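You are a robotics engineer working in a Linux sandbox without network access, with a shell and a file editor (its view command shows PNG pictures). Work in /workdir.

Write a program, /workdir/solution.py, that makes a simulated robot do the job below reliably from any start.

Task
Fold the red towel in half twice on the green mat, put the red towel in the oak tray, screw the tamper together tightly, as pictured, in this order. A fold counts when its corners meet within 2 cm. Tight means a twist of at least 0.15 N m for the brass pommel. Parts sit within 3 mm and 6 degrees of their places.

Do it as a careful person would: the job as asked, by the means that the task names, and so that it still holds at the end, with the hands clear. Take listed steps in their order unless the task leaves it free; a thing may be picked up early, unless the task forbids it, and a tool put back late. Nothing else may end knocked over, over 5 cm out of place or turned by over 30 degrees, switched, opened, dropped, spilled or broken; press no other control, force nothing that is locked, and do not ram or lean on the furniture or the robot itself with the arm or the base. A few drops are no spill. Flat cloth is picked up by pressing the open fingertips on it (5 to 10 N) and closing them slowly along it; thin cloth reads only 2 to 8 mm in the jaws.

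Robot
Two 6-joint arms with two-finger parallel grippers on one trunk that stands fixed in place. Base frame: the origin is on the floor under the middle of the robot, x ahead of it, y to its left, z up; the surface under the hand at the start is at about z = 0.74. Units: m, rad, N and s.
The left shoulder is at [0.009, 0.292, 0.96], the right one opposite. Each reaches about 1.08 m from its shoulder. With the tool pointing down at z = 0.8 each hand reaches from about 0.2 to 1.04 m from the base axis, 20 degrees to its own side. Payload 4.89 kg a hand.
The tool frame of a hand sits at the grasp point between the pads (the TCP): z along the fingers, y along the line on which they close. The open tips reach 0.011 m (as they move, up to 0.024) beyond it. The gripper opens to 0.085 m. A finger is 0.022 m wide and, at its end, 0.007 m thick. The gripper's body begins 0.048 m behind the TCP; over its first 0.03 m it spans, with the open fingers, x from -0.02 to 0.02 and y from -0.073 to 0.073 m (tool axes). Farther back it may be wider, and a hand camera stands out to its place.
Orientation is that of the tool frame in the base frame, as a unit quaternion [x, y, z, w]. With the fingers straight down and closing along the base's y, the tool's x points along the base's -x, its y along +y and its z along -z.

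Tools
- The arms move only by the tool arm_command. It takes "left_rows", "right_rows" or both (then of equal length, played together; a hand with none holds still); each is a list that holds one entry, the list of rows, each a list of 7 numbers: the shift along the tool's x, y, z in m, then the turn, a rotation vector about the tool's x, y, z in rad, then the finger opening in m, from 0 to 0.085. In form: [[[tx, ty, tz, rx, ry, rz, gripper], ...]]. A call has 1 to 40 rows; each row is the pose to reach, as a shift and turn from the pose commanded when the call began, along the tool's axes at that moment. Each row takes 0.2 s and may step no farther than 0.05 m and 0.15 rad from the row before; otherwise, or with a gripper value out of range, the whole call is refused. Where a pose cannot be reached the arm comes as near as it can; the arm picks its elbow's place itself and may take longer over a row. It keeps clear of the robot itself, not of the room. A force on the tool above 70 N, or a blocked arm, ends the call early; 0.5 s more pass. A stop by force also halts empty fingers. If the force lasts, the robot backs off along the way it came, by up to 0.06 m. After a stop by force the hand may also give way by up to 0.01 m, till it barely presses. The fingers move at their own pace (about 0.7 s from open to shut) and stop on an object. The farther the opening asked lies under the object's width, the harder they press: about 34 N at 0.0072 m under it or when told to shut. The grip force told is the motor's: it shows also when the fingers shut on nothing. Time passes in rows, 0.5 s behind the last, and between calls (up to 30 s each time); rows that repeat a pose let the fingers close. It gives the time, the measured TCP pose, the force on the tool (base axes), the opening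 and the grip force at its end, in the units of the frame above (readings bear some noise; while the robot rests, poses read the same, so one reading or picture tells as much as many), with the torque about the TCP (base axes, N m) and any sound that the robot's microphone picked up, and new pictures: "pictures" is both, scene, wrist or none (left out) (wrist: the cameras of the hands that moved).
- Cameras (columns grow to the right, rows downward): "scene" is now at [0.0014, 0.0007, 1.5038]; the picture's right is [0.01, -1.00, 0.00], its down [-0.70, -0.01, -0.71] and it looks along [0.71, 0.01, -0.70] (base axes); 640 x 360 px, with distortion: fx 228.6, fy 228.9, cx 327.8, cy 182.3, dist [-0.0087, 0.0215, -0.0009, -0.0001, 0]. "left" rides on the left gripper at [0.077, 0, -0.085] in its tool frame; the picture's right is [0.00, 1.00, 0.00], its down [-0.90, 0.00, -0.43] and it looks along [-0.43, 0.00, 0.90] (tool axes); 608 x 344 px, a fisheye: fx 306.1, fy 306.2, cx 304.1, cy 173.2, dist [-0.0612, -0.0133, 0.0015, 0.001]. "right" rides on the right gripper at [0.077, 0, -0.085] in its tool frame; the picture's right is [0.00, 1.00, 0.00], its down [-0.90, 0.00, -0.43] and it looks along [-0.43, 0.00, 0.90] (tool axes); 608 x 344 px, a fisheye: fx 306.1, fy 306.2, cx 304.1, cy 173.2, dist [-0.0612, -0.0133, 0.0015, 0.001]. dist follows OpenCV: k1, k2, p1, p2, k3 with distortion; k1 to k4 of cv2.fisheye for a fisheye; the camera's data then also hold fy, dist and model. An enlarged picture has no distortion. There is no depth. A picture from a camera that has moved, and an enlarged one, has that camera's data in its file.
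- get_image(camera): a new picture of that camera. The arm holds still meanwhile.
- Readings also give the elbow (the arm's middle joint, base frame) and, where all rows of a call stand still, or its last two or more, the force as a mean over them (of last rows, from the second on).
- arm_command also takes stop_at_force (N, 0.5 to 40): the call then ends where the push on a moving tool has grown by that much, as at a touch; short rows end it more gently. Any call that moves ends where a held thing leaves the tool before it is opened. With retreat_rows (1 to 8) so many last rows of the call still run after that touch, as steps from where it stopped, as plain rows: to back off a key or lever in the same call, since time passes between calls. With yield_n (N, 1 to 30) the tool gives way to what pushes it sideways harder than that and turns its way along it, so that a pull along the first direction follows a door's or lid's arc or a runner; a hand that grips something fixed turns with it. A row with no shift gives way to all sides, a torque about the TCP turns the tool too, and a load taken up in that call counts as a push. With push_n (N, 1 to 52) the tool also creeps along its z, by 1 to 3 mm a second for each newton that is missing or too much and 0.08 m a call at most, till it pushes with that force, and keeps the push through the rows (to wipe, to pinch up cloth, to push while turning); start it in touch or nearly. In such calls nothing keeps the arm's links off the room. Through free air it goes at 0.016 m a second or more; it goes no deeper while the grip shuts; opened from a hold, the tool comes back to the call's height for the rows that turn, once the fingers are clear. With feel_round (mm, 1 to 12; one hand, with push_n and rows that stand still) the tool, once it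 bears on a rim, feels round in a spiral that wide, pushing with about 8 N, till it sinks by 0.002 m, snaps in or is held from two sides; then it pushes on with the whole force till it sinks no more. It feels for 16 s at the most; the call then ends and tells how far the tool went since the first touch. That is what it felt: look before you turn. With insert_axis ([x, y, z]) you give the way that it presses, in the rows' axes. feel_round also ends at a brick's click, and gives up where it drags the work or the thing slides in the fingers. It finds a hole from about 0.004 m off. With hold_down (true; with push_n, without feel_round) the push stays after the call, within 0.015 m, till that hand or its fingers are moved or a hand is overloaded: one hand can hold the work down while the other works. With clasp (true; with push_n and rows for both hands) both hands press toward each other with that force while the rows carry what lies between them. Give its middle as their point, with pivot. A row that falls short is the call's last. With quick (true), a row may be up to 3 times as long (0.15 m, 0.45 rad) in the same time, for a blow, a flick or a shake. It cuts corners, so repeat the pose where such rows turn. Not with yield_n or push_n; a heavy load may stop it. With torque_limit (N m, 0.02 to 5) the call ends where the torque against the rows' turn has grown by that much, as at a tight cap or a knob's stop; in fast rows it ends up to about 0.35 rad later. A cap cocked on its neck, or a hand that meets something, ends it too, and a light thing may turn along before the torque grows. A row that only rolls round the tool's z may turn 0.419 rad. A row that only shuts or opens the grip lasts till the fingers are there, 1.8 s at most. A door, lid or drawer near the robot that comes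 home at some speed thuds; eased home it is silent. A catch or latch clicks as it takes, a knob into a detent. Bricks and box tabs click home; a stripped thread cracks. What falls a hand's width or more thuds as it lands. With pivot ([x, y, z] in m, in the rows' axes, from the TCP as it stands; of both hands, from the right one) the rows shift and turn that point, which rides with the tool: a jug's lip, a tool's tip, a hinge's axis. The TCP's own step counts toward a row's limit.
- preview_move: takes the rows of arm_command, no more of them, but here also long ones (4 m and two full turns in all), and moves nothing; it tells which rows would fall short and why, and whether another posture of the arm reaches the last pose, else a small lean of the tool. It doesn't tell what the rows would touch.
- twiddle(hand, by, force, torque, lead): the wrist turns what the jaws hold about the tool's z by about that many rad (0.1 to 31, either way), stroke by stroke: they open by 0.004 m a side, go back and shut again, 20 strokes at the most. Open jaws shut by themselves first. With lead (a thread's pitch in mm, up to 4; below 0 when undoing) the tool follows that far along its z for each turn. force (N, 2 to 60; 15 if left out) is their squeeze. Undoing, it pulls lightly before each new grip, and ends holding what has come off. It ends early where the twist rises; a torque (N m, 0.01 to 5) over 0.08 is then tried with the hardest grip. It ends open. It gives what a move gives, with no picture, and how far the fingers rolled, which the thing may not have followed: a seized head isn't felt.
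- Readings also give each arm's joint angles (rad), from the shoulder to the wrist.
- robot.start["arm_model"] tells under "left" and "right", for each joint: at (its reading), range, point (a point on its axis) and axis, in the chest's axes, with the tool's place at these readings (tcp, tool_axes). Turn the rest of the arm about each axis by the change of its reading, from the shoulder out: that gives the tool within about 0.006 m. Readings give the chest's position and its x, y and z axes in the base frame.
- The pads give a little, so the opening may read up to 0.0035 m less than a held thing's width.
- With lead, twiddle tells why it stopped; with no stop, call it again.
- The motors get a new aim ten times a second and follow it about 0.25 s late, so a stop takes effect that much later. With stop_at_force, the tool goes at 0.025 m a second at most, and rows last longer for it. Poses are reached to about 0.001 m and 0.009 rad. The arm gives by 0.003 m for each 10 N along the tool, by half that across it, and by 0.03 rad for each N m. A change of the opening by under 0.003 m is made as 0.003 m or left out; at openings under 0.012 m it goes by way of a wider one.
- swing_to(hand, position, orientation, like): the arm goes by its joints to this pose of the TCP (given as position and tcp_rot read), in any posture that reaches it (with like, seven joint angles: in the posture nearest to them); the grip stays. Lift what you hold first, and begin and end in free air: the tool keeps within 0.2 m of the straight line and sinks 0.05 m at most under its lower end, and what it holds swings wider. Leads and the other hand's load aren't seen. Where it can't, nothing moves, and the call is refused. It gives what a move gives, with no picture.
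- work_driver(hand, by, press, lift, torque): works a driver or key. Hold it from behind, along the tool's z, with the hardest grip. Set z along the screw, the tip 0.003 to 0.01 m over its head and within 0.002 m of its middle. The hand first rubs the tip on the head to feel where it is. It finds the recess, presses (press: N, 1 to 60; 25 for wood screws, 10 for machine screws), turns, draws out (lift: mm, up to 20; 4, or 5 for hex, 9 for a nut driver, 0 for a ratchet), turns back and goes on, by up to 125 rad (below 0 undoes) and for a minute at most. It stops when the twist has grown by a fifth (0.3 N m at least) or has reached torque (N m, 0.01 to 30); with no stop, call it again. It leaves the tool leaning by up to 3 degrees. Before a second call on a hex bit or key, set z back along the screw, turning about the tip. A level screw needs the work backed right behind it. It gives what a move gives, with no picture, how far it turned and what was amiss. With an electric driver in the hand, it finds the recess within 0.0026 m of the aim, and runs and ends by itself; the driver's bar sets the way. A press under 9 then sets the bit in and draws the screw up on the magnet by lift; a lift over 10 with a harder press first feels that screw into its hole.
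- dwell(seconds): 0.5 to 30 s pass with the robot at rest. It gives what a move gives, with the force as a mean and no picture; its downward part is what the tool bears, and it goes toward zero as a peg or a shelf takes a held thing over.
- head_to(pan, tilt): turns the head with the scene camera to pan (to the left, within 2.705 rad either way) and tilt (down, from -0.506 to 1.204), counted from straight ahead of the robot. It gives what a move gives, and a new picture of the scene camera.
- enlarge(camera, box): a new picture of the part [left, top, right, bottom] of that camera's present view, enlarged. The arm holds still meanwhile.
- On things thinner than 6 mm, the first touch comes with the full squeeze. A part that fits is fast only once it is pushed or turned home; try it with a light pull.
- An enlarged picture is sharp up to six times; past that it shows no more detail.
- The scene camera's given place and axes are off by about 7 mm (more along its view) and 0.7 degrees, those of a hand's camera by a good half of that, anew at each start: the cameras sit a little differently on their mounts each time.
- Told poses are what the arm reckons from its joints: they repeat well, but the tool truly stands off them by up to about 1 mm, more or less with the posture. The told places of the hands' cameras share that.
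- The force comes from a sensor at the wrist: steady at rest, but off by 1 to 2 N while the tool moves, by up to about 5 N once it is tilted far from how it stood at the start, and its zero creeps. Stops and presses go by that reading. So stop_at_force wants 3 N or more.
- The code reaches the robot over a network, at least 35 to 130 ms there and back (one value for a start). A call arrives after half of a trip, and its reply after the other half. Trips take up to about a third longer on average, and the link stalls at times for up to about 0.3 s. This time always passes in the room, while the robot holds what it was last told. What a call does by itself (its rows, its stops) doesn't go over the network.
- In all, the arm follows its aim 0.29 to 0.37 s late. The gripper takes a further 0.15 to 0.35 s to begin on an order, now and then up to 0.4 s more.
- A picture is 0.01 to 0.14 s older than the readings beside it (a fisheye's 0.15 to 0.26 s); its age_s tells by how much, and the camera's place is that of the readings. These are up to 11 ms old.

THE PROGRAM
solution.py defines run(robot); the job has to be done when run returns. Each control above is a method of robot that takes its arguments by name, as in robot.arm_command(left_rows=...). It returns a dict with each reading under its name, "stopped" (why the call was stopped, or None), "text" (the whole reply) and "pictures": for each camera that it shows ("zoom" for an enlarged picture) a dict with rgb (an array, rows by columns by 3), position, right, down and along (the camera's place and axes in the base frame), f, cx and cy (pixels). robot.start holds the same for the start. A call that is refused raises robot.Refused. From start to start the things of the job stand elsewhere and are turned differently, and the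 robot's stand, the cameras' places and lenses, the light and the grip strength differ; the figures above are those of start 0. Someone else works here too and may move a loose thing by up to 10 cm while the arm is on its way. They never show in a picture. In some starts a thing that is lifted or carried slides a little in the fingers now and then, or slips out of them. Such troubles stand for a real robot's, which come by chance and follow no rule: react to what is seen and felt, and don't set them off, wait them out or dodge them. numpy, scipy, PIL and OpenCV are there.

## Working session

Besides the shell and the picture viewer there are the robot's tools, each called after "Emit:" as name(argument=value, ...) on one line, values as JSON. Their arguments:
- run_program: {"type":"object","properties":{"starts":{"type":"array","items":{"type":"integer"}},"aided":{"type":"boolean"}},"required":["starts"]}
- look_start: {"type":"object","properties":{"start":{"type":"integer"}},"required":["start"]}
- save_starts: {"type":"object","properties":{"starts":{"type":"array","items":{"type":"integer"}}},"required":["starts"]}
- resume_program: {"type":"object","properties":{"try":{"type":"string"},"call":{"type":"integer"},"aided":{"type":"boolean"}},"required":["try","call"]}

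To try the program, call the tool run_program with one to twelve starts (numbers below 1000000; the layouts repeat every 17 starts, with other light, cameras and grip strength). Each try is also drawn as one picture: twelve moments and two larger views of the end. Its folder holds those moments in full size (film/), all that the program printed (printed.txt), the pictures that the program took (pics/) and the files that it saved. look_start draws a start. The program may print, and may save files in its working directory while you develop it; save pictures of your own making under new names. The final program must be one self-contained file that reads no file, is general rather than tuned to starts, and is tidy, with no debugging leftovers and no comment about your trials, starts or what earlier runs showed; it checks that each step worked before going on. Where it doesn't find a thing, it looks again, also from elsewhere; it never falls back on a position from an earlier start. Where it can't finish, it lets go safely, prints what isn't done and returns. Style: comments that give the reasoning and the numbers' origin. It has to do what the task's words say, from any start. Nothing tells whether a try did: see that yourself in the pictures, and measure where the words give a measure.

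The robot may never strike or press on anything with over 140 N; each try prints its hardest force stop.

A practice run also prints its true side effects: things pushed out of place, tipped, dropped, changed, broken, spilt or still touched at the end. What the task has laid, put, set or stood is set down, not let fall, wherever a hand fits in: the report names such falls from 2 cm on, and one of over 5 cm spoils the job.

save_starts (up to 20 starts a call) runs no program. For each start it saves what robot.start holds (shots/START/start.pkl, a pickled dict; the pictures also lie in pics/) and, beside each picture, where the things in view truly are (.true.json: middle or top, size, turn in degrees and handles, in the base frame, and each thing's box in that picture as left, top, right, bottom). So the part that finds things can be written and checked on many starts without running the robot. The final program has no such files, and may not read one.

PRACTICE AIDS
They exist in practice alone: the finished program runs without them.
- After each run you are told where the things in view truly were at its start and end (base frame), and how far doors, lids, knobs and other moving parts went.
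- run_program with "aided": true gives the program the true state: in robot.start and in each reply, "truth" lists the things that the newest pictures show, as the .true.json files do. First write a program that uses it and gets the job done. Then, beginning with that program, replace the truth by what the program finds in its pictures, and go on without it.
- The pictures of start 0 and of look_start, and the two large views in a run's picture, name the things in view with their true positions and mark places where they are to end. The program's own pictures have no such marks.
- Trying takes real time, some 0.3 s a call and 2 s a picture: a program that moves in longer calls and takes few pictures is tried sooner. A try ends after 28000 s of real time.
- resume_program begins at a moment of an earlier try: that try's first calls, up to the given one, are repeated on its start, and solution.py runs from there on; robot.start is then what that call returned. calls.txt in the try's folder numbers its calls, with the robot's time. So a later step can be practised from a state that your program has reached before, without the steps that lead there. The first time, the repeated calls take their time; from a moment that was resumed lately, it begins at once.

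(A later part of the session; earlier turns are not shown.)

```bash
cd /workdir/dev; cat a_head.py dbg.py b_motion.py c_cam.py d_cell.py
```

```text
import contextlib
import copy
import functools
import itertools

import cv2
import numpy as np
from scipy import ndimage, optimize, stats
from scipy.spatial.transform import Rotation as Rot

HANDS = ("left", "right")
SIDE = {"left": 1.0, "right": -1.0}          # sign of y on each hand's own side
OTHER = {"left": "right", "right": "left"}
UP = np.array([0.0, 0.0, 1.0])


class Trouble(Exception):
    """A step cannot be finished; the text says why."""


class Mishap(Trouble):
    """An attempt went wrong in a way that a fresh attempt can mend."""


def unit(v):
    v = np.asarray(v, float)
    return v / (np.linalg.norm(v) + 1e-12)


def wrap(angle, period=2 * np.pi):
    return (angle + period / 2) % period - period / 2


def heading(v):
    return float(np.arctan2(v[1], v[0]))


def bearing(angle):
    return np.array([np.cos(angle), np.sin(angle)])


def at(xy, z):
    return np.array([xy[0], xy[1], z], float)


def down(yaw=0.0, nod=0.0):
    """Fingers down. At yaw 0 they close along the base's y and the camera is on the robot's
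    side. nod swings the fingers away from the camera about their closing line, so both
    fingertips stay equally high."""
    return Rot.from_rotvec([0, 0, yaw]) * Rot.from_quat([0, 1, 0, 0]) * Rot.from_rotvec([0, -nod, 0])


import time as _time, pickle as _pickle
_T0=_time.time()
def LOG(*a):
    with open('log.txt','a') as f:
        f.write(' '.join(str(np.round(x,3).tolist()) if isinstance(x,(np.ndarray,float,np.floating)) else str(x) for x in a)+'\n')
_N=[0]
def SAVE(name,im):
    _N[0]+=1
    cv2.imwrite(f'd{_N[0]:03d}_{name}.jpg',im[...,::-1] if im.ndim==3 else im,[cv2.IMWRITE_JPEG_QUALITY,90])
_TRUTH={}
def TRUE(reply,name):
    for t in reply.get('truth',[]): _TRUTH[t['name']]=t
    return _TRUTH.get(name)
def TW(a,tag):
    t=TRUE(a.reply,'red towel'); C=t and np.array(t['own_corners'])
    d=[] if not t else np.round([1000*np.linalg.norm(C[i]-C[j]) for i,j in ((0,3),(1,2),(0,1),(2,3),(0,2),(1,3))]).astype(int).tolist()
    LOG(f"[{a.reply['clock']:.0f}s]",tag,*( (str(np.round(C*1000).astype(int).tolist()).replace(' ',''),t['lies_open'],str(d).replace(' ','')) if t else ()),'w',*[float(round(a.width(h)*1000,1)) for h in HANDS], 'STOP '+str(a.reply['stopped'])[:100] if a.reply['stopped'] else '')
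    if 'short' in a.reply['text'] or 'out of reach' in a.reply['text']: LOG('    TEXT',[l[:200] for l in a.reply['text'].split('\n') if 'short' in l or 'reach' in l])
    return C
def KEEP(cell,top):
    C=TW(cell.arms,'look'); SAVE('top',top.rgb)
    cv2.imwrite(f'k{_N[0]:03d}.png',top.rgb[...,::-1])
    with open(f'k{_N[0]:03d}.txt','w') as f: f.write(repr(dict(C=None if C is None else C.tolist(),mat=[cell.mat.centre.tolist(),cell.mat.half.tolist(),float(cell.mat.yaw)])))
    top.n=_N[0]
def AID(cell,tips):
    C=np.array(_TRUTH['red towel']['own_corners'])
    for t in tips: t.corner=float(np.linalg.norm(C[:,:2]-t.xy,axis=1).min()<0.012)
def MARK(top,tips,pinches):
    im=top.rgb.copy(); P=lambda xy: tuple(int(round(v)) for v in top.plan.to_cell(xy))
    cv2.drawContours(im,cv2.findContours(top.mask.astype(np.uint8),0,1)[0],-1,(255,255,0),1)
    for t in tips: cv2.circle(im,P(t.xy),int(3+5*max(t.corner,0)),(0,255,255),1)
    for p in pinches:
        cv2.line(im,P(p.edge),P(p.edge+p.inward*p.depth),(0,0,255),2)
    if 'red towel' in _TRUTH:
        for i,c in enumerate(_TRUTH['red towel']['own_corners']): cv2.putText(im,str(i),tuple(np.array(P(np.array(c)))+[-4,4]),0,0.45,(0,0,0),1)
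    cv2.imwrite(f'd{top.n:03d}_top.jpg',im[...,::-1])
# ---------------------------------------------------------------------------- motion

class ArmModel:
    """Kinematics from robot.start["arm_model"], to pick poses that the arm can reach."""

    def __init__(self, model, chest):
        self.used = [i for i, a in enumerate(model["axis"]) if np.linalg.norm(a) > 0.5]
        self.home = np.array(model["at"])[self.used]
        self.limits = np.array(model["range"])[self.used]
        self.points = np.array(model["point"])[self.used] + chest
        self.axes = np.array([unit(model["axis"][i]) for i in self.used])
        self.tcp = np.array(model["tcp"]) + chest
        self.tool = Rot.from_matrix(np.array(model["tool_axes"]).T).as_matrix()

    def forward(self, q):
        turn, shift, points, axes = np.eye(3), np.zeros(3), [], []
        for own, point, axis in zip(Rot.from_rotvec(self.axes * (q - self.home)[:, None]).as_matrix(),
                                    self.points, self.axes):
            points.append(turn @ point + shift)
            axes.append(turn @ axis)
            shift = shift + turn @ (point - own @ point)
            turn = turn @ own
        return turn @ self.tcp + shift, turn @ self.tool, np.array(points), np.array(axes)

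    def reaches(self, position, rot, bend=0.3):
        """True if the pose is reached in the start's posture with the elbow bent by `bend`."""
        q, goal = self.home.copy(), rot.as_matrix()
        for _ in range(30):
            tcp, tool, points, axes = self.forward(q)
            error = np.r_[position - tcp, 0.3 * Rot.from_matrix(goal @ tool.T).as_rotvec()]
            if np.linalg.norm(error) < 5e-4:
                return q[2] > bend and abs(q[4]) > 0.35 and abs(q[5]) < self.limits[5, 1] - 0.1
            jac = np.vstack([np.cross(axes, tcp - points).T, 0.3 * axes.T])
            step = np.linalg.solve(jac.T @ jac + 1e-4 * np.eye(6), jac.T @ error)
            q = np.clip(q + step * min(1.0, 0.5 / np.abs(step).max()), *self.limits.T)
        return False


class Arms:
    """Moves both hands to poses in the base frame and keeps track of what was commanded."""

    def __init__(self, robot):
        self.robot, self.reply = robot, robot.start
        chest = np.array(self.reply["chest position"])
        self.model = {h: ArmModel(self.reply["arm_model"][h], chest) for h in HANDS}
        self.pos = {h: self.measured(h)[0] for h in HANDS}
        self.rot = {h: self.measured(h)[1] for h in HANDS}
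        self.gap = {h: min(0.085, self.width(h)) for h in HANDS}

    def measured(self, hand):
        return np.array(self.reply[hand + "_position"]), Rot.from_quat(self.reply[hand + "_tcp_rot"])

    def width(self, hand):
        return self.reply[hand + "_width"]

    def force(self, hand):
        return np.array(self.reply.get(hand + "_mean force", self.reply[hand + "_wrist_force"]))

    def take_reply(self, reply):
        """After a stop or a press the commanded pose is no longer the last row: where the
        reading differs by more than the arm's accuracy (1 mm, 0.009 rad), go by the reading."""
        self.reply = reply
        for hand in HANDS:
            pos, rot = self.measured(hand)
            if np.linalg.norm(pos - self.pos[hand]) > 0.0015:
                self.pos[hand] = pos
            if (rot.inv() * self.rot[hand]).magnitude() > 0.012:
                self.rot[hand] = rot
        return reply

    def rows(self, paths):
        return {h + "_rows": [[np.r_[self.rot[h].inv().apply(p - self.pos[h]), (self.rot[h].inv() * r).as_rotvec(), g].tolist()
                               for p, r, g in path]] for h, path in paths.items()}

    def play(self, paths, **options):
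        """paths: for each hand equally many (position, rotation, opening), one a row."""
        for first in range(0, len(next(iter(paths.values()))), 40):
            part = {h: path[first:first + 40] for h, path in paths.items()}
            reply = self.robot.arm_command(**self.rows(part), **options)
            for hand, path in part.items():
                self.pos[hand], self.rot[hand], self.gap[hand] = path[-1]
            if self.take_reply(reply)["stopped"]:
                if 'as was asked' not in reply['stopped'] and 'left the tool' not in reply['stopped']: LOG('HARDSTOP', reply['clock'], reply['stopped'][:150])
                break
        return self.reply

    def paths(self, waypoints, step=0.045):
        """Straight lines through waypoints, each {hand: (position, rotation, opening)}; None
        keeps a value. The hands arrive together. Rows may step 0.05 m and 0.15 rad at most."""
        hands = {h for w in waypoints for h in w}
        now = {h: (self.pos[h], self.rot[h], self.gap[h]) for h in hands}
        paths = {h: [] for h in hands}
        for waypoint in waypoints:
            goal = {h: tuple(old if new is None else new for new, old in
                             zip(waypoint.get(h, (None,) * 3), now[h])) for h in hands}
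            shift = {h: np.asarray(goal[h][0], float) - now[h][0] for h in hands}
            turn = {h: (now[h][1].inv() * goal[h][1]).as_rotvec() for h in hands}
            count = max(1, *(int(np.ceil(max(np.linalg.norm(shift[h]) / step, np.linalg.norm(turn[h]) / 0.145)))
                             for h in hands))
            for h in hands:
                paths[h] += [(now[h][0] + shift[h] * k, now[h][1] * Rot.from_rotvec(turn[h] * k), goal[h][2])
                             for k in np.arange(1, count + 1) / count]
                now[h] = paths[h][-1]
        return paths

    def follow(self, *waypoints, step=0.045, settle=0, **options):
        return self.play({h: p + p[-1:] * settle for h, p in self.paths(waypoints, step).items()}, **options)

    def free(self, *waypoints):
        """Asks the robot whether it can go this way without meeting itself or falling short."""
        paths = {h: p[::-1][::1 + len(p) // 41][::-1] for h, p in self.paths(waypoints).items()}
        text = self.robot.preview_move(**self.rows(paths))["text"]
        if "fall short" in text: LOG('   preview:', text[:150])
        return "fall short" not in text

    def way(self, goal):
        """How the hands get to their poses: together, or one after the other if they would meet."""
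        singly = [{h: pose} for h, pose in goal.items()]
        return next((way for way in ([goal], singly, singly[::-1]) if self.free(*way)), None)

    def arrive(self, goal, **options):
        """If the hands are in each other's way, they first draw back to their own sides."""
        way = self.way(goal)
        if not way:
            self.follow({h: (at(self.pos[h], max(self.pos[h][2], 0.92)), None, None) for h in HANDS})
            self.follow({h: self.pose(h, [0.65, SIDE[h] * 0.33, 1.0], -SIDE[h] * 0.8) for h in HANDS})
            way = self.way(goal)
        if not way:
            raise Mishap("the hands could not get there")
        return self.follow(*way, **options)

    def go(self, hand, position=None, rot=None, gap=None, **options):
        return self.follow({hand: (position, rot, gap)}, **options)

    def leaning(self, hand, position, yaw=0.0, least=0.0):
        """The most upright rotation that reaches there: leaning the fingers away from the
        shoulder brings the wrist nearer to it."""
        away = unit(np.asarray(position)[:2] - self.model[hand].points[0][:2])
        for lean in np.arange(least, 1.5, 0.08):
            rot = Rot.from_rotvec(lean * np.array([away[1], -away[0], 0])) * down(yaw)
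            if self.model[hand].reaches(position, rot, 0.4):
                break
        return rot

    def pose(self, hand, position, yaw=0.0, gap=None):
        position = np.asarray(position, float)
        return position, self.leaning(hand, position, yaw), gap


# ---------------------------------------------------------------------------- cameras

class View:
    """A picture with its camera: maps between base-frame points and pixels."""

    def __init__(self, picture):
        self.rgb = picture["rgb"]
        self.origin = np.array(picture["position"], float)
        self.axes = np.array([picture["right"], picture["down"], picture["along"]], float)
        self.focal = np.array([picture["f"], picture.get("fy", picture["f"])])
        self.centre = np.array([picture["cx"], picture["cy"]])
        self.dist = np.array(picture.get("dist", np.zeros(5)), float)
        self.fisheye = picture.get("model") == "fisheye"

    def remounted(self, tool, error):
        """The same picture from a camera shifted and turned by `error`, given in the tool's axes."""
        view = copy.copy(self)
        view.origin = self.origin + tool.apply(error[:3])
        view.axes = Rot.from_rotvec(tool.apply(error[3:])).apply(self.axes)
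        return view

    def pixels(self, points):
        x, y, z = np.moveaxis((np.asarray(points, float) - self.origin) @ self.axes.T, -1, 0)
        k = self.dist
        if self.fisheye:
            r = np.hypot(x, y) + 1e-12
            t = np.arctan2(r, z)
            s = t * (1 + k[0] * t ** 2 + k[1] * t ** 4 + k[2] * t ** 6 + k[3] * t ** 8) / r
            u, v = x * s, y * s
        else:
            x, y = x / np.maximum(z, 1e-3), y / np.maximum(z, 1e-3)
            r2 = x * x + y * y
            s = 1 + k[0] * r2 + k[1] * r2 ** 2 + k[4] * r2 ** 3
            u = x * s + 2 * k[2] * x * y + k[3] * (r2 + 2 * x * x)
            v = y * s + k[2] * (r2 + 2 * y * y) + 2 * k[3] * x * y
        return np.stack([u, v], -1) * self.focal + self.centre

    def rays(self, pixels):
        flat = ((np.asarray(pixels, float).reshape(-1, 1, 2) - self.centre) / self.focal)
        undo = cv2.fisheye.undistortPoints if self.fisheye else cv2.undistortPoints
        flat = undo(flat, np.eye(3), self.dist).reshape(-1, 2)
        rays = np.c_[flat, np.ones(len(flat))] @ self.axes
        return (rays / np.linalg.norm(rays, axis=1)[:, None]).reshape(np.shape(pixels)[:-1] + (3,))

    def on_level(self, pixels, z):
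        rays = self.rays(pixels)
        return self.origin + rays * ((z - self.origin[2]) / rays[..., 2:])

    def sample(self, points, image=None):
        uv = self.pixels(points).astype(np.float32)
        return cv2.remap(self.rgb if image is None else image, uv[..., 0], uv[..., 1], cv2.INTER_LINEAR)


class Plan:
    """A grid on a level plane, as seen from above: rows run toward the robot, columns to its right."""

    def __init__(self, centre, half, z, res=0.001):
        self.corner, self.res, self.z = np.asarray(centre[:2]) + half, res, z
        rows, cols = np.meshgrid(*(np.arange(int(2 * h / res) + 1) for h in half), indexing="ij")
        self.xy = self.corner - np.stack([rows, cols], -1) * res
        self.points = np.concatenate([self.xy, np.full(rows.shape + (1,), z)], -1)

    def to_xy(self, col_row):
        return self.corner - np.asarray(col_row, float)[..., ::-1] * self.res

    def to_cell(self, xy):
        return ((self.corner - np.asarray(xy)[..., :2]) / self.res)[..., ::-1]




# ---------------------------------------------------------------------------- the work place

TABLE = 0.74            # height of the table, from the task
MAT = TABLE + 0.002     # the mat is a thin sheet on it


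def chroma(rgb, blur=0.7):
    """ln(R/G) and ln(B/G): they depend little on shade, and a colour cast only shifts them."""
    logs = np.log(cv2.GaussianBlur(rgb.astype(np.float32), (0, 0), blur) + 3)
    return logs[..., 0] - logs[..., 1], logs[..., 2] - logs[..., 1]


def is_green(rgb):
    """The mat's green exceeds its red and blue by 14 % or more; white things stay under 5 %."""
    return np.maximum(*chroma(rgb, 1.0)) < -0.07


def disk(radius):
    return cv2.getStructuringElement(cv2.MORPH_ELLIPSE, (2 * radius + 1,) * 2)


def morph(mask, operation, radius):
    return cv2.morphologyEx(mask.astype(np.uint8), operation, disk(radius)) > 0


def largest(mask):
    labels, count = ndimage.label(mask)
    return labels == 1 + np.bincount(labels.ravel())[1:].argmax() if count else mask


class Rectangle:
    """A level rectangle; `half` holds its half sides along `yaw` (within 45 degrees of x) and across."""

    def __init__(self, centre, half, yaw):
        self.centre, self.half, self.yaw = np.array(centre, float), np.array(half, float), yaw
        self.axes = np.array([bearing(yaw), bearing(yaw + np.pi / 2)])

    @classmethod
    def around(cls, points):
        centre, size, degrees = cv2.minAreaRect(np.asarray(points, np.float32) * 1000)
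        yaw = wrap(np.radians(degrees), np.pi / 2)
        swapped = round((np.radians(degrees) - yaw) / (np.pi / 2)) % 2
        return cls(np.array(centre) / 1000, np.array(size[::-1] if swapped else size) / 2000, yaw)

    def point(self, along, across):
        return self.centre + np.stack(np.broadcast_arrays(along, across), -1) @ self.axes

    def local(self, xy):
        return (np.asarray(xy)[..., :2] - self.centre) @ self.axes.T

    def depth(self, xy):
        """How far inside the rim these points are."""
        return (self.half - np.abs(self.local(xy))).min(-1)


class Cell:
    """The robot at its table: knows the mat, and where the hand cameras truly sit."""

    def __init__(self, robot):
        self.robot, self.arms = robot, Arms(robot)
        self.mount = {h: np.zeros(6) for h in HANDS}
        self.mat = self.front = None

    def view(self, hand, picture=None):
        picture = picture or self.robot.get_image(camera=hand)["pictures"][hand]
        return View(picture).remounted(self.arms.measured(hand)[1], self.mount[hand])

    def spot_mat(self):
        """Roughly, with the head; if need be with the hands drawn aside and the head turned."""
        plan = Plan([0.8, 0.0], np.array([0.5, 0.8]), MAT, 0.004)
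        picture = self.robot.start["pictures"]["scene"]
        for pan in (0.0, 0.4, -0.4, None):
            green = largest(morph(is_green(View(picture).sample(plan.points)), cv2.MORPH_OPEN, 2))
            if green.sum() * plan.res ** 2 > 0.04:      # at least half a towel's area
                return Rectangle.around(plan.xy[green])
            if pan is None:
                raise Trouble("the green mat is not to be seen")
            self.arms.follow({h: self.arms.pose(h, [0.5, SIDE[h] * 0.45, TABLE + 0.3]) for h in HANDS})
            picture = self.robot.head_to(pan=pan, tilt=0.78)["pictures"]["scene"]

    def survey(self):
        """The hand cameras are some 4 mm and 0.4 degrees off their told mounts. The mat's rim
        must come out the same from every pose, which gives both the mounts and the mat."""
        arms, mat, shots = self.arms, self.spot_mat(), []
        for along, across, height, yaw in ((0.03, 0.17, 0.25, 3.0), (-0.04, 0.15, 0.22, 1.5), (-0.05, 0.17, 0.30, 0)):
            reply = arms.follow({h: arms.pose(h, at(mat.point(along, SIDE[h] * across), MAT + height),
                                              -SIDE[h] * yaw, 0.085) for h in HANDS}, settle=2, pictures="wrist")
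            shots += [(h, View(reply["pictures"][h]), arms.measured(h)[1]) for h in HANDS]
        self.mat, self.mount = fit_mat_and_mounts(mat, shots)
        self.front = table_front(self.mat, [view.remounted(tool, self.mount[h]) for h, view, tool in shots[-2:]])
        LOG('mat', self.mat.centre, self.mat.half * 2, self.mat.yaw, 'front', self.front, 'true', TRUE(self.robot.start, 'green mat'))
        LOG('mount', *[self.mount[h] * 1000 for h in HANDS])


def rim_pixels(view, mat, reach):
    """Pixels on the mat's rim, sought within `reach` of where `mat` has it, with the rim's side."""
    steps, found = np.arange(-reach, reach, 0.0005), []
    for axis in (0, 1):
        for sign in (-1, 1):
            normal = sign * mat.axes[axis]
            starts = mat.centre + normal * mat.half[axis] + np.outer(
                np.linspace(-0.93, 0.93, 40) * mat.half[1 - axis], mat.axes[1 - axis])
            points = np.concatenate([starts[:, None] + steps[:, None] * normal,
                                     np.full((40, len(steps), 1), MAT)], -1)
            for line, rgb in zip(points, view.sample(points)):
                green = is_green(rgb[None])[0]
                rise = ndimage.gaussian_filter1d(rgb[:, 0].astype(float), 2, order=1)
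                k = 12 + rise[12:-12].argmax()
                # Green inside and a far brighter, neutral table outside: not the towel or a finger.
                if green[k - 12:k - 8].all() and rgb[k + 10].min() > 1.25 * rgb[k - 10].max():
                    weight = np.maximum(rise[k - 6:k + 7] - 0.3 * rise[k], 0) + 1e-9
                    found.append(np.r_[view.pixels(np.average(line[k - 6:k + 7], 0, weight)), axis, sign])
    return np.array(found).reshape(-1, 4)


def fit_mat_and_mounts(mat, shots):
    spread = np.tile([0.004] * 3 + [0.007] * 3, 2)
    x = np.r_[np.zeros(12), mat.centre, mat.half, mat.yaw]

    def unpack(x):
        return Rectangle(x[12:14], x[14:16], x[16]), dict(zip(HANDS, x[:12].reshape(2, 6)))

    def misfit(x, rims):
        mat, mount = unpack(x)
        errors = [x[:12] / spread]
        for (hand, view, tool), rim in zip(shots, rims):
            if len(rim):
                local = mat.local(view.remounted(tool, mount[hand]).on_level(rim[:, :2], MAT))
                axis = rim[:, 2].astype(int)
                errors.append((local[np.arange(len(rim)), axis] * rim[:, 3] - mat.half[axis]) / 0.001)
        return np.concatenate(errors)

    for reach in (0.05, 0.012):
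        mat, mount = unpack(x)
        rims = [rim_pixels(view.remounted(tool, mount[hand]), mat, reach) for hand, view, tool in shots]
        if sum(map(len, rims)) < 100:
            raise Trouble("the hand cameras do not show the mat's rim")
        x = optimize.least_squares(misfit, x, args=(rims,), loss="soft_l1", x_scale=0.001).x
    LOG('rim', [len(r) for r in rims], np.percentile(np.abs(misfit(x, rims)[12:]), [50, 90, 99]))
    return unpack(x)


def table_front(mat, views):
    """The table's front edge, in the mat's `along`: where the white before the mat ends."""
    along = -mat.half[0] - np.arange(0.008, 0.15, 0.001)
    xy = mat.point(along[:, None], np.linspace(-1.2, 1.2, 25) * mat.half[1])
    points = np.concatenate([xy, np.full(xy.shape[:2] + (1,), TABLE)], -1)
    white = np.max([view.sample(points).min(-1) for view in views], 0)
    return along[np.percentile(np.argmax(white < 0.6 * np.median(white[0]), 0), 75).astype(int)]
```

```bash
cd /workdir/dev; cat e_look.py
```

```text
# ---------------------------------------------------------------------------- seeing the towel

LONG, SHORT = 0.357, 0.247      # the towel's sides, measured on the mat
NEAR, FAR = -1, 1


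def mat_tint(rgb):
    green = is_green(rgb)
    return [np.median(c[green]) if green.any() else -0.2 for c in chroma(rgb)]


def tints(rgb, reference=None):
    """Chroma less the mat's own. The towel's red then reads (1.1, 0.05), its cream stripes and the
    white table about (0.3, 0.15), the oak (0.57, -0.26)."""
    return np.array(chroma(rgb)) - np.reshape(mat_tint(rgb if reference is None else reference), (2, 1, 1))


class Tip:
    """A place on the towel's outline; `corner` (0 to 1) is how much it looks like one of its own corners."""

    def __init__(self, xy, inward, corner=0.0):
        self.xy, self.inward, self.corner = xy, inward, corner


class Top:
    """The towel as one picture shows it, redrawn from straight above at 1 mm a cell."""

    def __init__(self, view, mat, across=0.0):
        self.mat, self.plan = mat, Plan(mat.point(0, across), mat.half + [0.08, 0.14], MAT + 0.002)
        self.rgb = view.sample(self.plan.points)
        red, blue = tints(self.rgb)
        self.cream = np.clip(1 - (red - 0.3) / 0.7, 0, 1)
        on_mat, cloth = mat.depth(self.plan.xy) > 0.003, red > 0.2
        body = largest(morph(morph((red > 0.7) & (blue > -0.15), cv2.MORPH_OPEN, 1), cv2.MORPH_CLOSE, 9))   # bridges the stripes
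        hems = cloth & on_mat & morph(body, cv2.MORPH_DILATE, 12)                                       # stripes along the outline
        self.mask = ndimage.binary_fill_holes(largest(morph(hems | (body & (cloth | ~on_mat)), cv2.MORPH_OPEN, 2)))
        self.share = self.mask.sum() * self.plan.res ** 2 / (LONG * SHORT)      # of the open towel's area
        self.shows_towel = self.share > 0.04

    def cells(self, image, xy):
        col_row = self.plan.to_cell(xy)
        return ndimage.map_coordinates(image.astype(np.float32), [col_row[..., 1], col_row[..., 0]], order=1)

    def outline(self):
        """Points 1 mm apart, counterclockwise."""
        if not self.shows_towel:
            raise Mishap("the towel is not where it was")
        contours = cv2.findContours(self.mask.astype(np.uint8), cv2.RETR_EXTERNAL, cv2.CHAIN_APPROX_NONE)[0]
        xy = ndimage.gaussian_filter1d(self.plan.to_xy(contours[0][:, 0]), 1.5, axis=0, mode="wrap")
        arc = np.r_[0, np.cumsum(np.linalg.norm(np.diff(xy, axis=0), axis=1))]
        return np.stack([np.interp(np.arange(0, arc[-1], 0.001), arc, c) for c in xy.T], -1)

    def weave(self):
        """The stripes' direction at each cell as exp(4i * angle), times their contrast."""
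        smooth = cv2.GaussianBlur(self.cream, (0, 0), 1.5)
        slope = -cv2.Sobel(smooth, cv2.CV_32F, 0, 1) - 1j * cv2.Sobel(smooth, cv2.CV_32F, 1, 0)
        return slope ** 4 / (np.abs(slope) ** 2 + 1e-9) * morph(self.mask, cv2.MORPH_ERODE, 4)

    def along_weave(self, xy, way):
        """How well the stripes at these points run along and across `way`: about 0.6 on smooth cloth if they do."""
        weave = self.cells(self.weave.real, xy) + 1j * self.cells(self.weave.imag, xy)
        return (weave * np.exp(-4j * heading(way))).real.sum() / (np.abs(weave).sum() + 1e-6)

    def hem_between(self, p, q):
        """0 to 1: whether a band of cloth lies beside the line pq with its stripes along that line."""
        along = unit(q - p)
        line = p + np.arange(0, np.linalg.norm(q - p), 0.002)[:, None, None] * along
        bands = [line + side * np.arange(0.006, 0.045, 0.002)[:, None] * [-along[1], along[0]] for side in (-1, 1)]
        return np.clip(max(self.along_weave(band, along) * self.cells(self.mask, band).mean() for band in bands) / 0.5, 0, 1)

    def tips(self):
        """Where the outline turns outward by 40 degrees or more within 15 mm either way."""
        xy = self.outline
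        ahead, behind = np.roll(xy, -15, 0) - xy, np.roll(xy, 15, 0) - xy
        turn = wrap(np.arctan2(*ahead.T[::-1]) - np.arctan2(*-behind.T[::-1]))
        peaks = np.flatnonzero((turn == ndimage.maximum_filter1d(turn, 31, mode="wrap")) & (turn > 0.7))
        return [self.tip(np.roll(xy, -k, 0)) for k in peaks]

    def tip(self, outline):
        """The tip at the outline's first point. A corner has two hems at a right angle, both along the stripes."""
        hems = np.array([unit(outline[k * 30] - outline[k * 5]) for k in (1, -1)])
        patch = outline[0] + np.stack(np.meshgrid(*[np.arange(0, 0.04, 0.002)] * 2), -1) @ hems
        fit = np.mean([self.along_weave(patch, hem) for hem in hems]) - 0.5 * abs(hems[0] @ hems[1])
        return Tip(outline[0], unit(outline[20] + outline[-20] - 2 * outline[0]), np.clip(fit / 0.4 + 0.3, 0, 1))

    def edge_near(self, xy):
        """The nearest tip, else the nearest outline, or None. A raised tip is seen up to 3 cm off."""
        for points in ([tip.xy for tip in self.tips()], self.outline):
            nearest = min(points, key=lambda point: np.linalg.norm(point - xy), default=np.inf)
            if np.linalg.norm(nearest - xy) < 0.032:
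                return nearest
        return None


class Sheet:
    """A four-cornered silhouette. Corners are keyed by (NEAR or FAR, hand), and lie where straight lines
    through the outline, 3 to 10 cm from the corner, meet; `blunt` is how far the cloth stays short of them."""

    def __init__(self, top):
        self.top, self.box, self.corners, self.blunt = top, Rectangle.around(top.outline), {}, {}
        on_mat = top.mat.depth(top.outline) > 0.006     # on the white table a cream hem does not show
        for key in itertools.product((NEAR, FAR), HANDS):
            signs = np.array([key[0], SIDE[key[1]]])
            inside, lines = self.box.half - self.box.local(top.outline) * signs, []
            for axis in (0, 1):
                near = (np.abs(inside[:, 1 - axis] - 0.065) < 0.035) & (inside[:, axis] < 0.04)
                hem = inside[near & on_mat if (near & on_mat).sum() > 30 else near]
                lines.append(np.polyfit(hem[:, 1 - axis], hem[:, axis], 1) if len(hem) > 20 else np.zeros(2))
            slopes = np.clip([line[0] for line in lines], -0.5, 0.5)
            meet = np.linalg.solve([[1, -slopes[0]], [-slopes[1], 1]], [line[1] for line in lines])
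            self.corners[key] = self.box.point(*((self.box.half - meet) * signs))
            self.blunt[key] = np.linalg.norm(top.outline - self.corners[key], axis=1).min()
        self.depths = np.array([np.linalg.norm(self.corners[FAR, h] - self.corners[NEAR, h]) for h in HANDS])
        self.widths = np.array([np.linalg.norm(self.corners[end, "left"] - self.corners[end, "right"]) for end in (NEAR, FAR)])
        LOG('  sheet', round(top.share, 3), 'box', (self.box.half * 2000).astype(int), round(self.box.yaw, 2), 'd', (self.depths * 1000).astype(int), 'w', (self.widths * 1000).astype(int), *[x for k in self.corners for x in ((self.corners[k] * 1000).astype(int), int(self.blunt[k] * 1000))])

    def measures(self, depth, width, within):
        return max(*np.abs(self.depths - depth), *np.abs(self.widths - width)) < within

    def tip(self, end, hand):
        return Tip(self.corners[end, hand], -unit(np.array([end, SIDE[hand]]) @ self.box.axes), 1.0)


def look_down(cell, along=-0.06, across=0.0):
    """From 0.33 m a hand's camera sees a mat's area short of the fingertips; the other hand stands aside."""
    arms, mat = cell.arms, cell.mat
    hand = "left" if across >= 0 else "right"
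    other = OTHER[hand]
    arms.arrive({hand: arms.pose(hand, at(mat.point(along, across + SIDE[hand] * 0.02), MAT + 0.33), 0, 0.085),
                 other: arms.pose(other, at(mat.point(-0.06, SIDE[other] * 0.3), MAT + 0.22), 0, 0.04)}, settle=1)
    top = Top(cell.view(hand), mat, across)
    KEEP(cell, top)
    return top


# ---------------------------------------------------------------------------- seeing the tray

TRAY = np.array([0.114, 0.086])     # half its outer sides, measured in pictures; its walls are 6 mm thick
TRAY_FLOOR, TRAY_RIM = TABLE + 0.006, TABLE + 0.028


def fit_tray(view, near, reach):
    """The tray's rim within `reach` of that place, or None: oak along its inside and none along its outside.
    That holds with the towel or a finger before part of it, and not for the wooden floor."""
    plan = Plan(near, reach + np.array([0.15, 0.15]), TRAY_RIM, 0.002)
    red, blue = tints(view.sample(plan.points), view.rgb)
    oak = ((red > 0.38) & (blue < -0.08)).astype(np.float32)
    offsets, fits = Plan(np.zeros(2), np.array([0.16, 0.16]), 0, plan.res).xy, []
    for yaw in np.arange(-0.6, 0.6, 0.015):
        depth = Rectangle((0, 0), TRAY, yaw).depth(offsets)
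        bands = np.clip(depth / plan.res, -1, 1) * (np.abs(depth) < 0.01)
        score = cv2.filter2D(oak, -1, (bands / bands.clip(0).sum()).astype(np.float32), borderType=cv2.BORDER_CONSTANT)
        score[np.abs(plan.xy - near).max(-1) > reach] = 0
        fits.append((score.max(), yaw, plan.xy.reshape(-1, 2)[score.argmax()]))
    score, yaw, centre = max(fits, key=lambda fit: fit[0])
    LOG('  tray', score, centre, np.degrees(yaw), 'true', _TRUTH.get('towel tray', {}).get('top'), _TRUTH.get('towel tray', {}).get('yaw')); SAVE('tray', view.rgb)
    return Rectangle(centre, TRAY, yaw) if score > 0.5 else None


def find_tray(cell):
    """Looks over the table to the left of the mat, and last straight down on what it has found."""
    arms, places = cell.arms, [cell.mat.point(*place) for place in ((0, 0.33), (0.1, 0.42), (-0.05, 0.45), (0, 0.15))]
    for place in places:
        for _ in range(2):
            arms.arrive({"left": arms.pose("left", at(place - [0.03, 0], MAT + 0.27), 0, 0.085)}, settle=1)
            tray = fit_tray(cell.view("left"), place, 0.14)
            if tray is None:
                break
            if np.linalg.norm(tray.centre - place) < 0.06:
                return tray
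            place = tray.centre
    raise Trouble("the oak tray is not to be seen")
```

```bash
cd /workdir/dev; cat f_cloth.py g_spread.py
```

```text
# ---------------------------------------------------------------------------- handling cloth

TIP = 0.024     # the shut fingertips lie this far beyond the TCP


def fingertips(arms, hand):
    return arms.pos[hand] + arms.rot[hand].apply([0, 0, TIP])


def span(arms):
    return np.linalg.norm(fingertips(arms, "left") - fingertips(arms, "right"))


def tip_pose(arms, hand, point, yaw, gap=None, lean=0.0):
    """The pose that puts the fingertips at this point."""
    rot = arms.leaning(hand, np.asarray(point) + TIP * UP, yaw, lean)
    return point - rot.apply([0, 0, TIP]), rot, gap


def finger_reach(gap):
    """How far the tips lie beyond the TCP: 0.011 m open, 0.024 m shut, on an arc in between."""
    return TIP - 0.013 * (gap / 0.085) ** 2.3


class Pinch:
    """How a hand takes an edge of cloth: one finger `depth` inside it and one just beyond it,
    closing along `inward`, with the camera turned toward `away` as far as that allows."""

    pins = 1    # the inner finger stays put while the jaws shut

    def __init__(self, cell, hand, tip, away, depth=0.034, least_nod=0.0):
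        self.hand, self.edge, self.depth, self.floor, self.cost = hand, tip.xy, depth, MAT, np.inf
        choices = []
        for skew, flip, nod in itertools.product(np.arange(-1.2, 1.21, 0.2), (0, np.pi), np.arange(least_nod, 0.7, 0.07)):
            yaw = -SIDE[hand] * 0.8 + wrap(heading(tip.inward) + np.pi / 2 + skew + flip + SIDE[hand] * 0.8)
            clear_of_cards = cell.mat.local(tip.xy - 0.12 * bearing(yaw))[0] < cell.mat.half[0] + 0.025
            if abs(yaw + SIDE[hand] * 0.8) < 2.5 and clear_of_cards:
                choices.append((2 * abs(skew) + 2 * nod + 0.3 * (1 + bearing(yaw) @ away) ** 2, yaw, nod, skew))
        for cost, self.yaw, self.nod, skew in sorted(choices):
            self.inward = bearing(heading(tip.inward) + skew)
            if all(cell.arms.model[hand].reaches(*self.pose(lift)[:2], bend) for lift, bend in ((0, 0.3), (0.09, 0.15))):
                self.cost = cost
                break

    def over(self, xy, lift, gap, rot):
        """A nodding finger, 0.022 m wide, touches with one edge; that edge goes to the spot."""
        return at(xy, self.floor + 0.002 + lift) - rot.apply([min(0.009, 0.05 * self.nod), 0, finger_reach(gap)]), rot, gap

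    def pose(self, lift=0.0):
        gap = self.depth + 0.008
        return self.over(self.edge + self.inward * (self.depth - gap / 2), lift, gap, down(self.yaw, self.nod))


class Ridge(Pinch):
    """Both fingers on the cloth, shutting evenly on a ridge that rises at the tip."""

    pins = 0

    def pose(self, lift=0.0):
        return self.over(self.edge, lift, self.depth, down(self.yaw, self.nod))


def is_clear(mat, xy):
    """Whether a finger fits beside this point: parts may touch the mat's right rim, the tray stands 19 mm
    from its left one, and the cards 40 mm behind it."""
    along, across = mat.local(xy)
    return -0.012 < along + mat.half[0] and along < mat.half[0] - 0.008 and 0.012 - mat.half[1] < across < mat.half[1] - 0.004


def holds(arms, hand, least=0.0006):
    """One layer reads 1.5 mm in the jaws, a hem that is barely caught 1 mm, empty jaws under 0.4 mm."""
    return arms.gap[hand] == 0 and arms.width(hand) > least


def touch_down(arms, pose, pinches):
    """Brings the fingertips onto the cloth, gently enough to feel a part or the tray's rim in their way."""
    arms.follow({p.hand: pose(p, 0.032) for p in pinches}, settle=1)
    if arms.follow({p.hand: pose(p, 0.002) for p in pinches}, step=0.005, settle=1, stop_at_force=8)["stopped"]:
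        LOG('  touched', [arms.pos[p.hand][2] - pose(p, 0)[0][2] for p in pinches])
        if max(arms.pos[p.hand][2] - pose(p, 0)[0][2] for p in pinches) > 0.016:
            raise Mishap("a finger met something beside the towel")


def gather(arms, pinches):
    """Presses the open tips on with 7 N and shuts them slowly. The hand moves along as they shut, so
    that the inner finger pins the cloth and the outer one gathers the edge against it."""
    touch_down(arms, lambda p, lift: p.pose(lift), pinches)
    paths = {}
    for p in pinches:
        gap = arms.gap[p.hand]
        steps = np.linspace(gap, 0.014, 5)[1:]
        asked = np.r_[[gap] * 4, steps, 0, 0, 0]
        reached = np.r_[[gap] * 5, steps, 0.007, 0.003]     # the fingers lag by a row
        paths[p.hand] = [(arms.pos[p.hand] + at(p.pins * p.inward * (gap - r) / 2, 0), arms.rot[p.hand], g)
                         for g, r in zip(asked, reached)]
    arms.play(paths, push_n=7)
    arms.follow({p.hand: (arms.pos[p.hand] + 0.015 * UP, None, 0) for p in pinches}, settle=1)
    TW(arms, 'pinched')


def catch(arms, pinches, least=0.00135):
    """Tells whether all these hands got hold. A miss, or a hem barely caught, is tried again a little deeper."""
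    empty = list(pinches)
    for _ in range(4):
        gather(arms, empty)
        empty = [p for p in empty if not holds(arms, p.hand, least)]
        if not empty:
            break
        for p in empty:
            p.depth += 0.004
    return not empty


def hover(cell, pinches):
    """Brings the hands over their spots and looks again from there, since the towel may have been moved."""
    if not all(np.isfinite(p.cost) for p in pinches):
        raise Mishap("the towel lies out of reach")
    reply = cell.arms.arrive({p.hand: p.pose(0.09) for p in pinches}, settle=2, pictures="wrist")
    return [Top(cell.view(p.hand, reply["pictures"].get(p.hand)), cell.mat) for p in pinches]


def carry(arms, *waypoints, **options):
    """Moves hands that hold cloth, and checks that they still do."""
    reply = arms.follow(*waypoints, **options)
    if not all(holds(arms, h) for h in waypoints[0]):
        TW(arms, 'SLIP')
        raise Mishap("the towel slipped out of the fingers")
    if reply["stopped"] and "stop_at_force" not in options:
        TW(arms, 'STOPPED')
        raise Mishap("a hand was stopped while it carried the towel")
    return reply


def let_go(arms, hands):
    arms.follow({h: (None, None, 0.025) for h in hands}, settle=1)
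    arms.follow({h: (arms.pos[h] + 0.07 * UP, None, None) for h in hands})


def iron(arms, pinches, arch=0.0):
    """Lays curled corners flat: the inner finger pins the cloth 7 cm from the corner, and the outer one,
    tilted 3 mm clear of it, sweeps out to the corner as the jaws open. The cloth keeps some of a bend, so
    both fingers then press on it and close by `arch`, which bends it a little the other way."""
    def pose(p, gap, lift, clear=0.003):
        tilt = Rot.from_rotvec(clear / (gap + 0.007) * np.array([-p.inward[1], p.inward[0], 0]))
        return p.over(p.edge + p.inward * (0.07 - gap / 2), clear / 3 + lift, gap, tilt * down(p.yaw, p.nod))

    sweep = np.r_[[0.013] * 4, np.linspace(0.02, 0.061, 7), 0.061, 0.061]
    asked = np.r_[sweep, 0.061 - arch * np.array([0, 0, 0, 0.5, 1, 1, 1] if arch else [])]
    arms.arrive({p.hand: pose(p, asked[0], 0.05) for p in pinches})
    touch_down(arms, lambda p, lift: pose(p, asked[0], lift), pinches)
    arms.play({p.hand: [pose(p, asked[max(k - 1, 0)], 0.002, 0.003 * (k < len(sweep)))[:2] + (gap,) for k, gap in enumerate(asked)]
               for p in pinches}, push_n=5)
    arms.follow({p.hand: (arms.pos[p.hand] + 0.04 * UP, None, asked[-1] + 0.004) for p in pinches})
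    TW(arms, 'ironed')


# ---------------------------------------------------------------------------- spreading the towel
#
# Cloth that hangs from two points and is drawn onto the table lands with its own corners trailing.
# From such a corner a hem leads to the next hold, and a towel held by a long hem lands flat.

BLUNT = 0.011    # a corner is off its place by about 1.3 times its bluntness
ARCH = [0.013]


def hanging_length(cell, hands):
    """How far the towel hangs below the fingertips, by the head's picture. It is dark from that side,
    so it is told from the oak and the floor by red and blue together."""
    tips = [fingertips(cell.arms, h) for h in hands]
    reach, drop = 0.06 + np.linalg.norm(tips[0] - tips[-1]) / 2, np.arange(0, 0.43, 0.003)
    points = np.mean(tips, 0) + np.arange(-reach, reach, 0.003)[:, None] * at(cell.mat.axes[1], 0) - drop[:, None, None] * UP
    view = View(cell.robot.get_image(camera="scene")["pictures"]["scene"])
    red, blue = tints(view.sample(points), view.rgb)
    cloth = largest(morph(morph((red > 0.55) & (red + 2 * blue > 0.35), cv2.MORPH_CLOSE, 4), cv2.MORPH_OPEN, 1))
    SAVE('sheet', np.hstack([view.sample(points), view.sample(points) * cloth[..., None]]))
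    return drop[cloth.any(1)].max() if cloth.sum() > 300 else 0.3


def lay_from_two(cell, pinches):
    """Lifts the towel by two points, draws it taut, and drags it over the table's front edge onto the mat.
    The jaws reach 2 cm below a hem, and that strip would flop over. With the fingers leaning toward
    each other, as the corners' diagonals do, the hem itself is what is taut."""
    arms, mat = cell.arms, cell.mat
    left, right = (fingertips(arms, h)[:2] for h in HANDS)
    middle, half, angle = (left + right) / 2, span(arms) / 2, wrap(heading(left - right) - mat.yaw - np.pi / 2)

    def hands(along, height, lean, turned=1.0):
        """In the end side by side, with the cameras outward."""
        centre, way = middle + turned * (mat.point(along, 0.01) - middle), bearing(mat.yaw + np.pi / 2 + (1 - turned) * angle)
        poses = {}
        for p in pinches:
            side = SIDE[p.hand]
            point, yaw = at(centre + side * half * way, MAT + height), p.yaw + turned * (mat.yaw - side * np.pi / 2 - p.yaw)
            rot = Rot.from_rotvec(side * lean * at(-mat.axes[0], 0)) * tip_pose(arms, p.hand, point, yaw)[1]
            poses[p.hand] = point - rot.apply([0, 0, TIP]), rot, None
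        return poses

    carry(arms, hands(-0.06, 0.12, 0, 0.1), hands(-0.06, 0.24, 0, 0.4), hands(-0.06, 0.32, 0.4, 0.7), hands(-0.06, 0.36, 0.9), settle=1)
    TW(arms, 'lifted')
    half = 0.215
    carry(arms, hands(-0.06, 0.36, 0.9), step=0.005, stop_at_force=3)
    half, length = min(span(arms) / 2 - 0.001, 0.175), hanging_length(cell, HANDS)
    TW(arms, 'taut'); LOG('  span', span(arms), 'length', length); SAVE('hang', cell.robot.enlarge(camera='scene', box=[240, 60, 420, 200])['pictures']['zoom']['rgb'])
    front, end = cell.front, np.clip(length - mat.half[0], 0.08, 0.1)
    extra = max(length - 0.26, 0)       # what is longer than the mat is deep is piled up at the held end
    path = [(front - 0.13, min(length + 0.05, 0.36), 0.9), (front - 0.13, 0.05, 0.9),      # creased flaps get below the edge,
            (front - 0.04, 0.05, 0.9), (front - 0.02, 0.11, 0.9),                          # which then combs them out
            (end - 0.11 + extra, 0.11 + extra, 0.9), (end - 0.07 + 0.7 * extra, 0.07 + 1.5 * extra, 0.4), (end - 0.03, 0.025, 0), (end, 0.008, 0)]
    carry(arms, *[hands(*pose) for pose in path], step=0.04)
    TW(arms, 'laid')
    let_go(arms, HANDS)


def lay_from_one(cell, hand):
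    """Lays the towel across the mat from one hand, so that its lowest corner trails."""
    arms, mat, side, other = cell.arms, cell.mat, SIDE[hand], OTHER[hand]

    def over(across, height):
        return {hand: tip_pose(arms, hand, at(mat.point(-0.02, side * across), MAT + height), -side * 0.8)}

    LOG('  one hand', hand)
    raised = {h: at(arms.pos[h], max(arms.pos[h][2], MAT + 0.25)) for h in HANDS}
    ahead = at(max(-0.06 - mat.local(fingertips(arms, hand))[0], 0) * mat.axes[0], 0)       # first of all, over the table
    arms.follow(*[{h: (raised[h] + k * ahead, None, 0.04 * (h == other)) for h in HANDS} for k in (0, 1)])
    arms.arrive({other: arms.pose(other, at(mat.point(-0.06, -side * 0.44), MAT + 0.3), side * 0.8)})
    carry(arms, over(-0.03, 0.4), over(-0.13, 0.44), step=0.035, settle=3)
    length = hanging_length(cell, [hand])
    TW(arms, 'hangs'); LOG('  length', length)
    end = min(length - 0.13, 0.17)
    carry(arms, over(-0.13, min(length + 0.02, 0.44)), over(end, max(length - 0.3, 0) + 0.04), over(end, 0.015), step=0.035)
    let_go(arms, [hand])


def choose_pair(cell, top, tips, random):
    """Two tips for the two hands: corners if possible, far apart, and best at the ends of a hem.
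    A little chance keeps a choice that leads nowhere from being repeated."""
    def merit(pair):
        a, b = pair
        apart = np.linalg.norm(a.xy - b.xy)
        hem = top.hem_between(a.xy, b.xy) ** 2 * np.clip((apart - 0.25) / 0.06, 0, 1)
        return a.corner + b.corner + 3 * min(apart / LONG, 1) + 2.5 * hem + random.uniform(0, 0.3)

    pairs = [(a, b) for a, b in itertools.combinations(tips, 2) if np.linalg.norm(a.xy - b.xy) > 0.16]
    for a, b in sorted(pairs, key=merit, reverse=True)[:6]:
        choices = []
        for pair in ((a, b), (b, a)):
            way = unit(pair[0].xy - pair[1].xy)
            if way[1] > -0.3:
                pinches = [Pinch(cell, h, tip, SIDE[h] * way) for h, tip in zip(HANDS, pair)]
                choices.append((sum(p.cost for p in pinches) - way[1], pinches))
        cost, pinches = min(choices, key=lambda choice: choice[0])
        if np.isfinite(cost) and cell.arms.way({p.hand: p.pose(0.09) for p in pinches}):
            LOG('  pair', a.xy, b.xy, a.corner, b.corner, 'hem', top.hem_between(a.xy, b.xy), 'cost', cost, [float(round(p.yaw, 2)) for p in pinches])
            return pinches
    return None


def fetch(cell):
    """Takes the towel where it lies widest, on the mat or beside it, and lays it across the mat."""
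    arms, mat = cell.arms, cell.mat
    for across in (0, 0.25, -0.2):
        top = look_down(cell, across=across)
        room = ndimage.distance_transform_edt(top.mask).clip(0, 30) * (mat.local(top.plan.xy)[..., 0] > cell.front + 0.012)
        if top.shows_towel and not top.mask[:, [0, -1]].any():
            break
    else:
        raise Trouble("the red towel is not to be seen on the table")
    if mat.local(top.outline)[:, 1].max() > mat.half[1]:
        room *= np.abs(find_tray(cell).depth(top.plan.xy) - 0.003) > 0.028      # no finger on the tray's rim
    spot = top.plan.xy.reshape(-1, 2)[(room + 20 * mat.depth(top.plan.xy)).argmax()]
    hand = "left" if mat.local(spot)[1] > -0.05 else "right"
    ridge = Ridge(cell, hand, Tip(spot, mat.axes[1]), -mat.axes[0], 0.036)
    arms.arrive({OTHER[hand]: arms.pose(OTHER[hand], at(mat.point(-0.06, -SIDE[hand] * 0.36), MAT + 0.3))})
    arms.arrive({hand: ridge.pose(0.07)})
    arms.go(hand, *ridge.pose(), step=0.005, stop_at_force=6)
    ridge.floor += arms.pos[hand][2] - ridge.pose()[0][2]
    if not catch(arms, [ridge]):
        raise Mishap("the towel was not caught")
    lay_from_one(cell, hand)
    return -SIDE[hand] * mat.axes[1]


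def open_out(cell, top, trailing, random):
    """One round of spreading. `trailing` is the side on which the last round left a corner; returns the next."""
    arms, mat = cell.arms, cell.mat
    tips = [tip for tip in top.tips() if is_clear(mat, tip.xy)] if top.shows_towel else []
    if trailing is not None and tips:
        max(tips, key=lambda tip: tip.xy @ trailing).corner += 0.7
    pinches = choose_pair(cell, top, tips, random)
    MARK(top, tips, pinches or [])
    if not pinches:
        return fetch(cell)
    for p, seen in zip(pinches, hover(cell, pinches)):
        LOG('  refine', p.hand, p.edge, seen.edge_near(p.edge), 'yaw', p.yaw, 'nod', p.nod)
        p.edge = seen.edge_near(p.edge)
        if p.edge is None:
            raise Mishap("the towel is not where it was")
    if not catch(arms, pinches):
        raise Mishap("the towel was not caught")
    lay_from_two(cell, pinches)
    return -mat.axes[0]


def lies_open(sheet):
    """Flat but for curled corners, and lengthwise on the mat."""
    mat = sheet.top.mat
    return (sheet.top.share > 0.93 and sheet.measures(SHORT, LONG, 0.025) and max(sheet.blunt.values()) < 0.03
            and abs(sheet.box.yaw - mat.yaw) < 0.3 and mat.depth(list(sheet.corners.values())).min() > -0.02)


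def smooth_corners(cell, sheet):
    """The far corners were held last, and curl up. Near ones mostly curl down, where sweeping would tuck
    them under, so they are left alone unless they are too blunt anyway."""
    for end, allowed in ((FAR, 0), (FAR, BLUNT), (NEAR, BLUNT)):
        pinches = [Pinch(cell, h, sheet.tip(end, h), SIDE[h] * sheet.box.axes[1]) for h in HANDS
                   if sheet.blunt[end, h] >= allowed and is_clear(cell.mat, sheet.corners[end, h])]
        if pinches and all(np.isfinite(p.cost) for p in pinches):
            iron(cell.arms, pinches, ARCH[0])
            sheet = Sheet(look_down(cell))
    return sheet


def spread(cell, random):
    trailing = None
    for _ in range(8):
        top = look_down(cell)
        if top.shows_towel and lies_open(sheet := Sheet(top)):
            sheet = smooth_corners(cell, sheet)
            top = sheet.top
            if lies_open(sheet) and max(sheet.blunt.values()) < BLUNT:
                return sheet
        trailing = open_out(cell, top, trailing, random)
    raise Mishap("the towel does not lie open yet")
```

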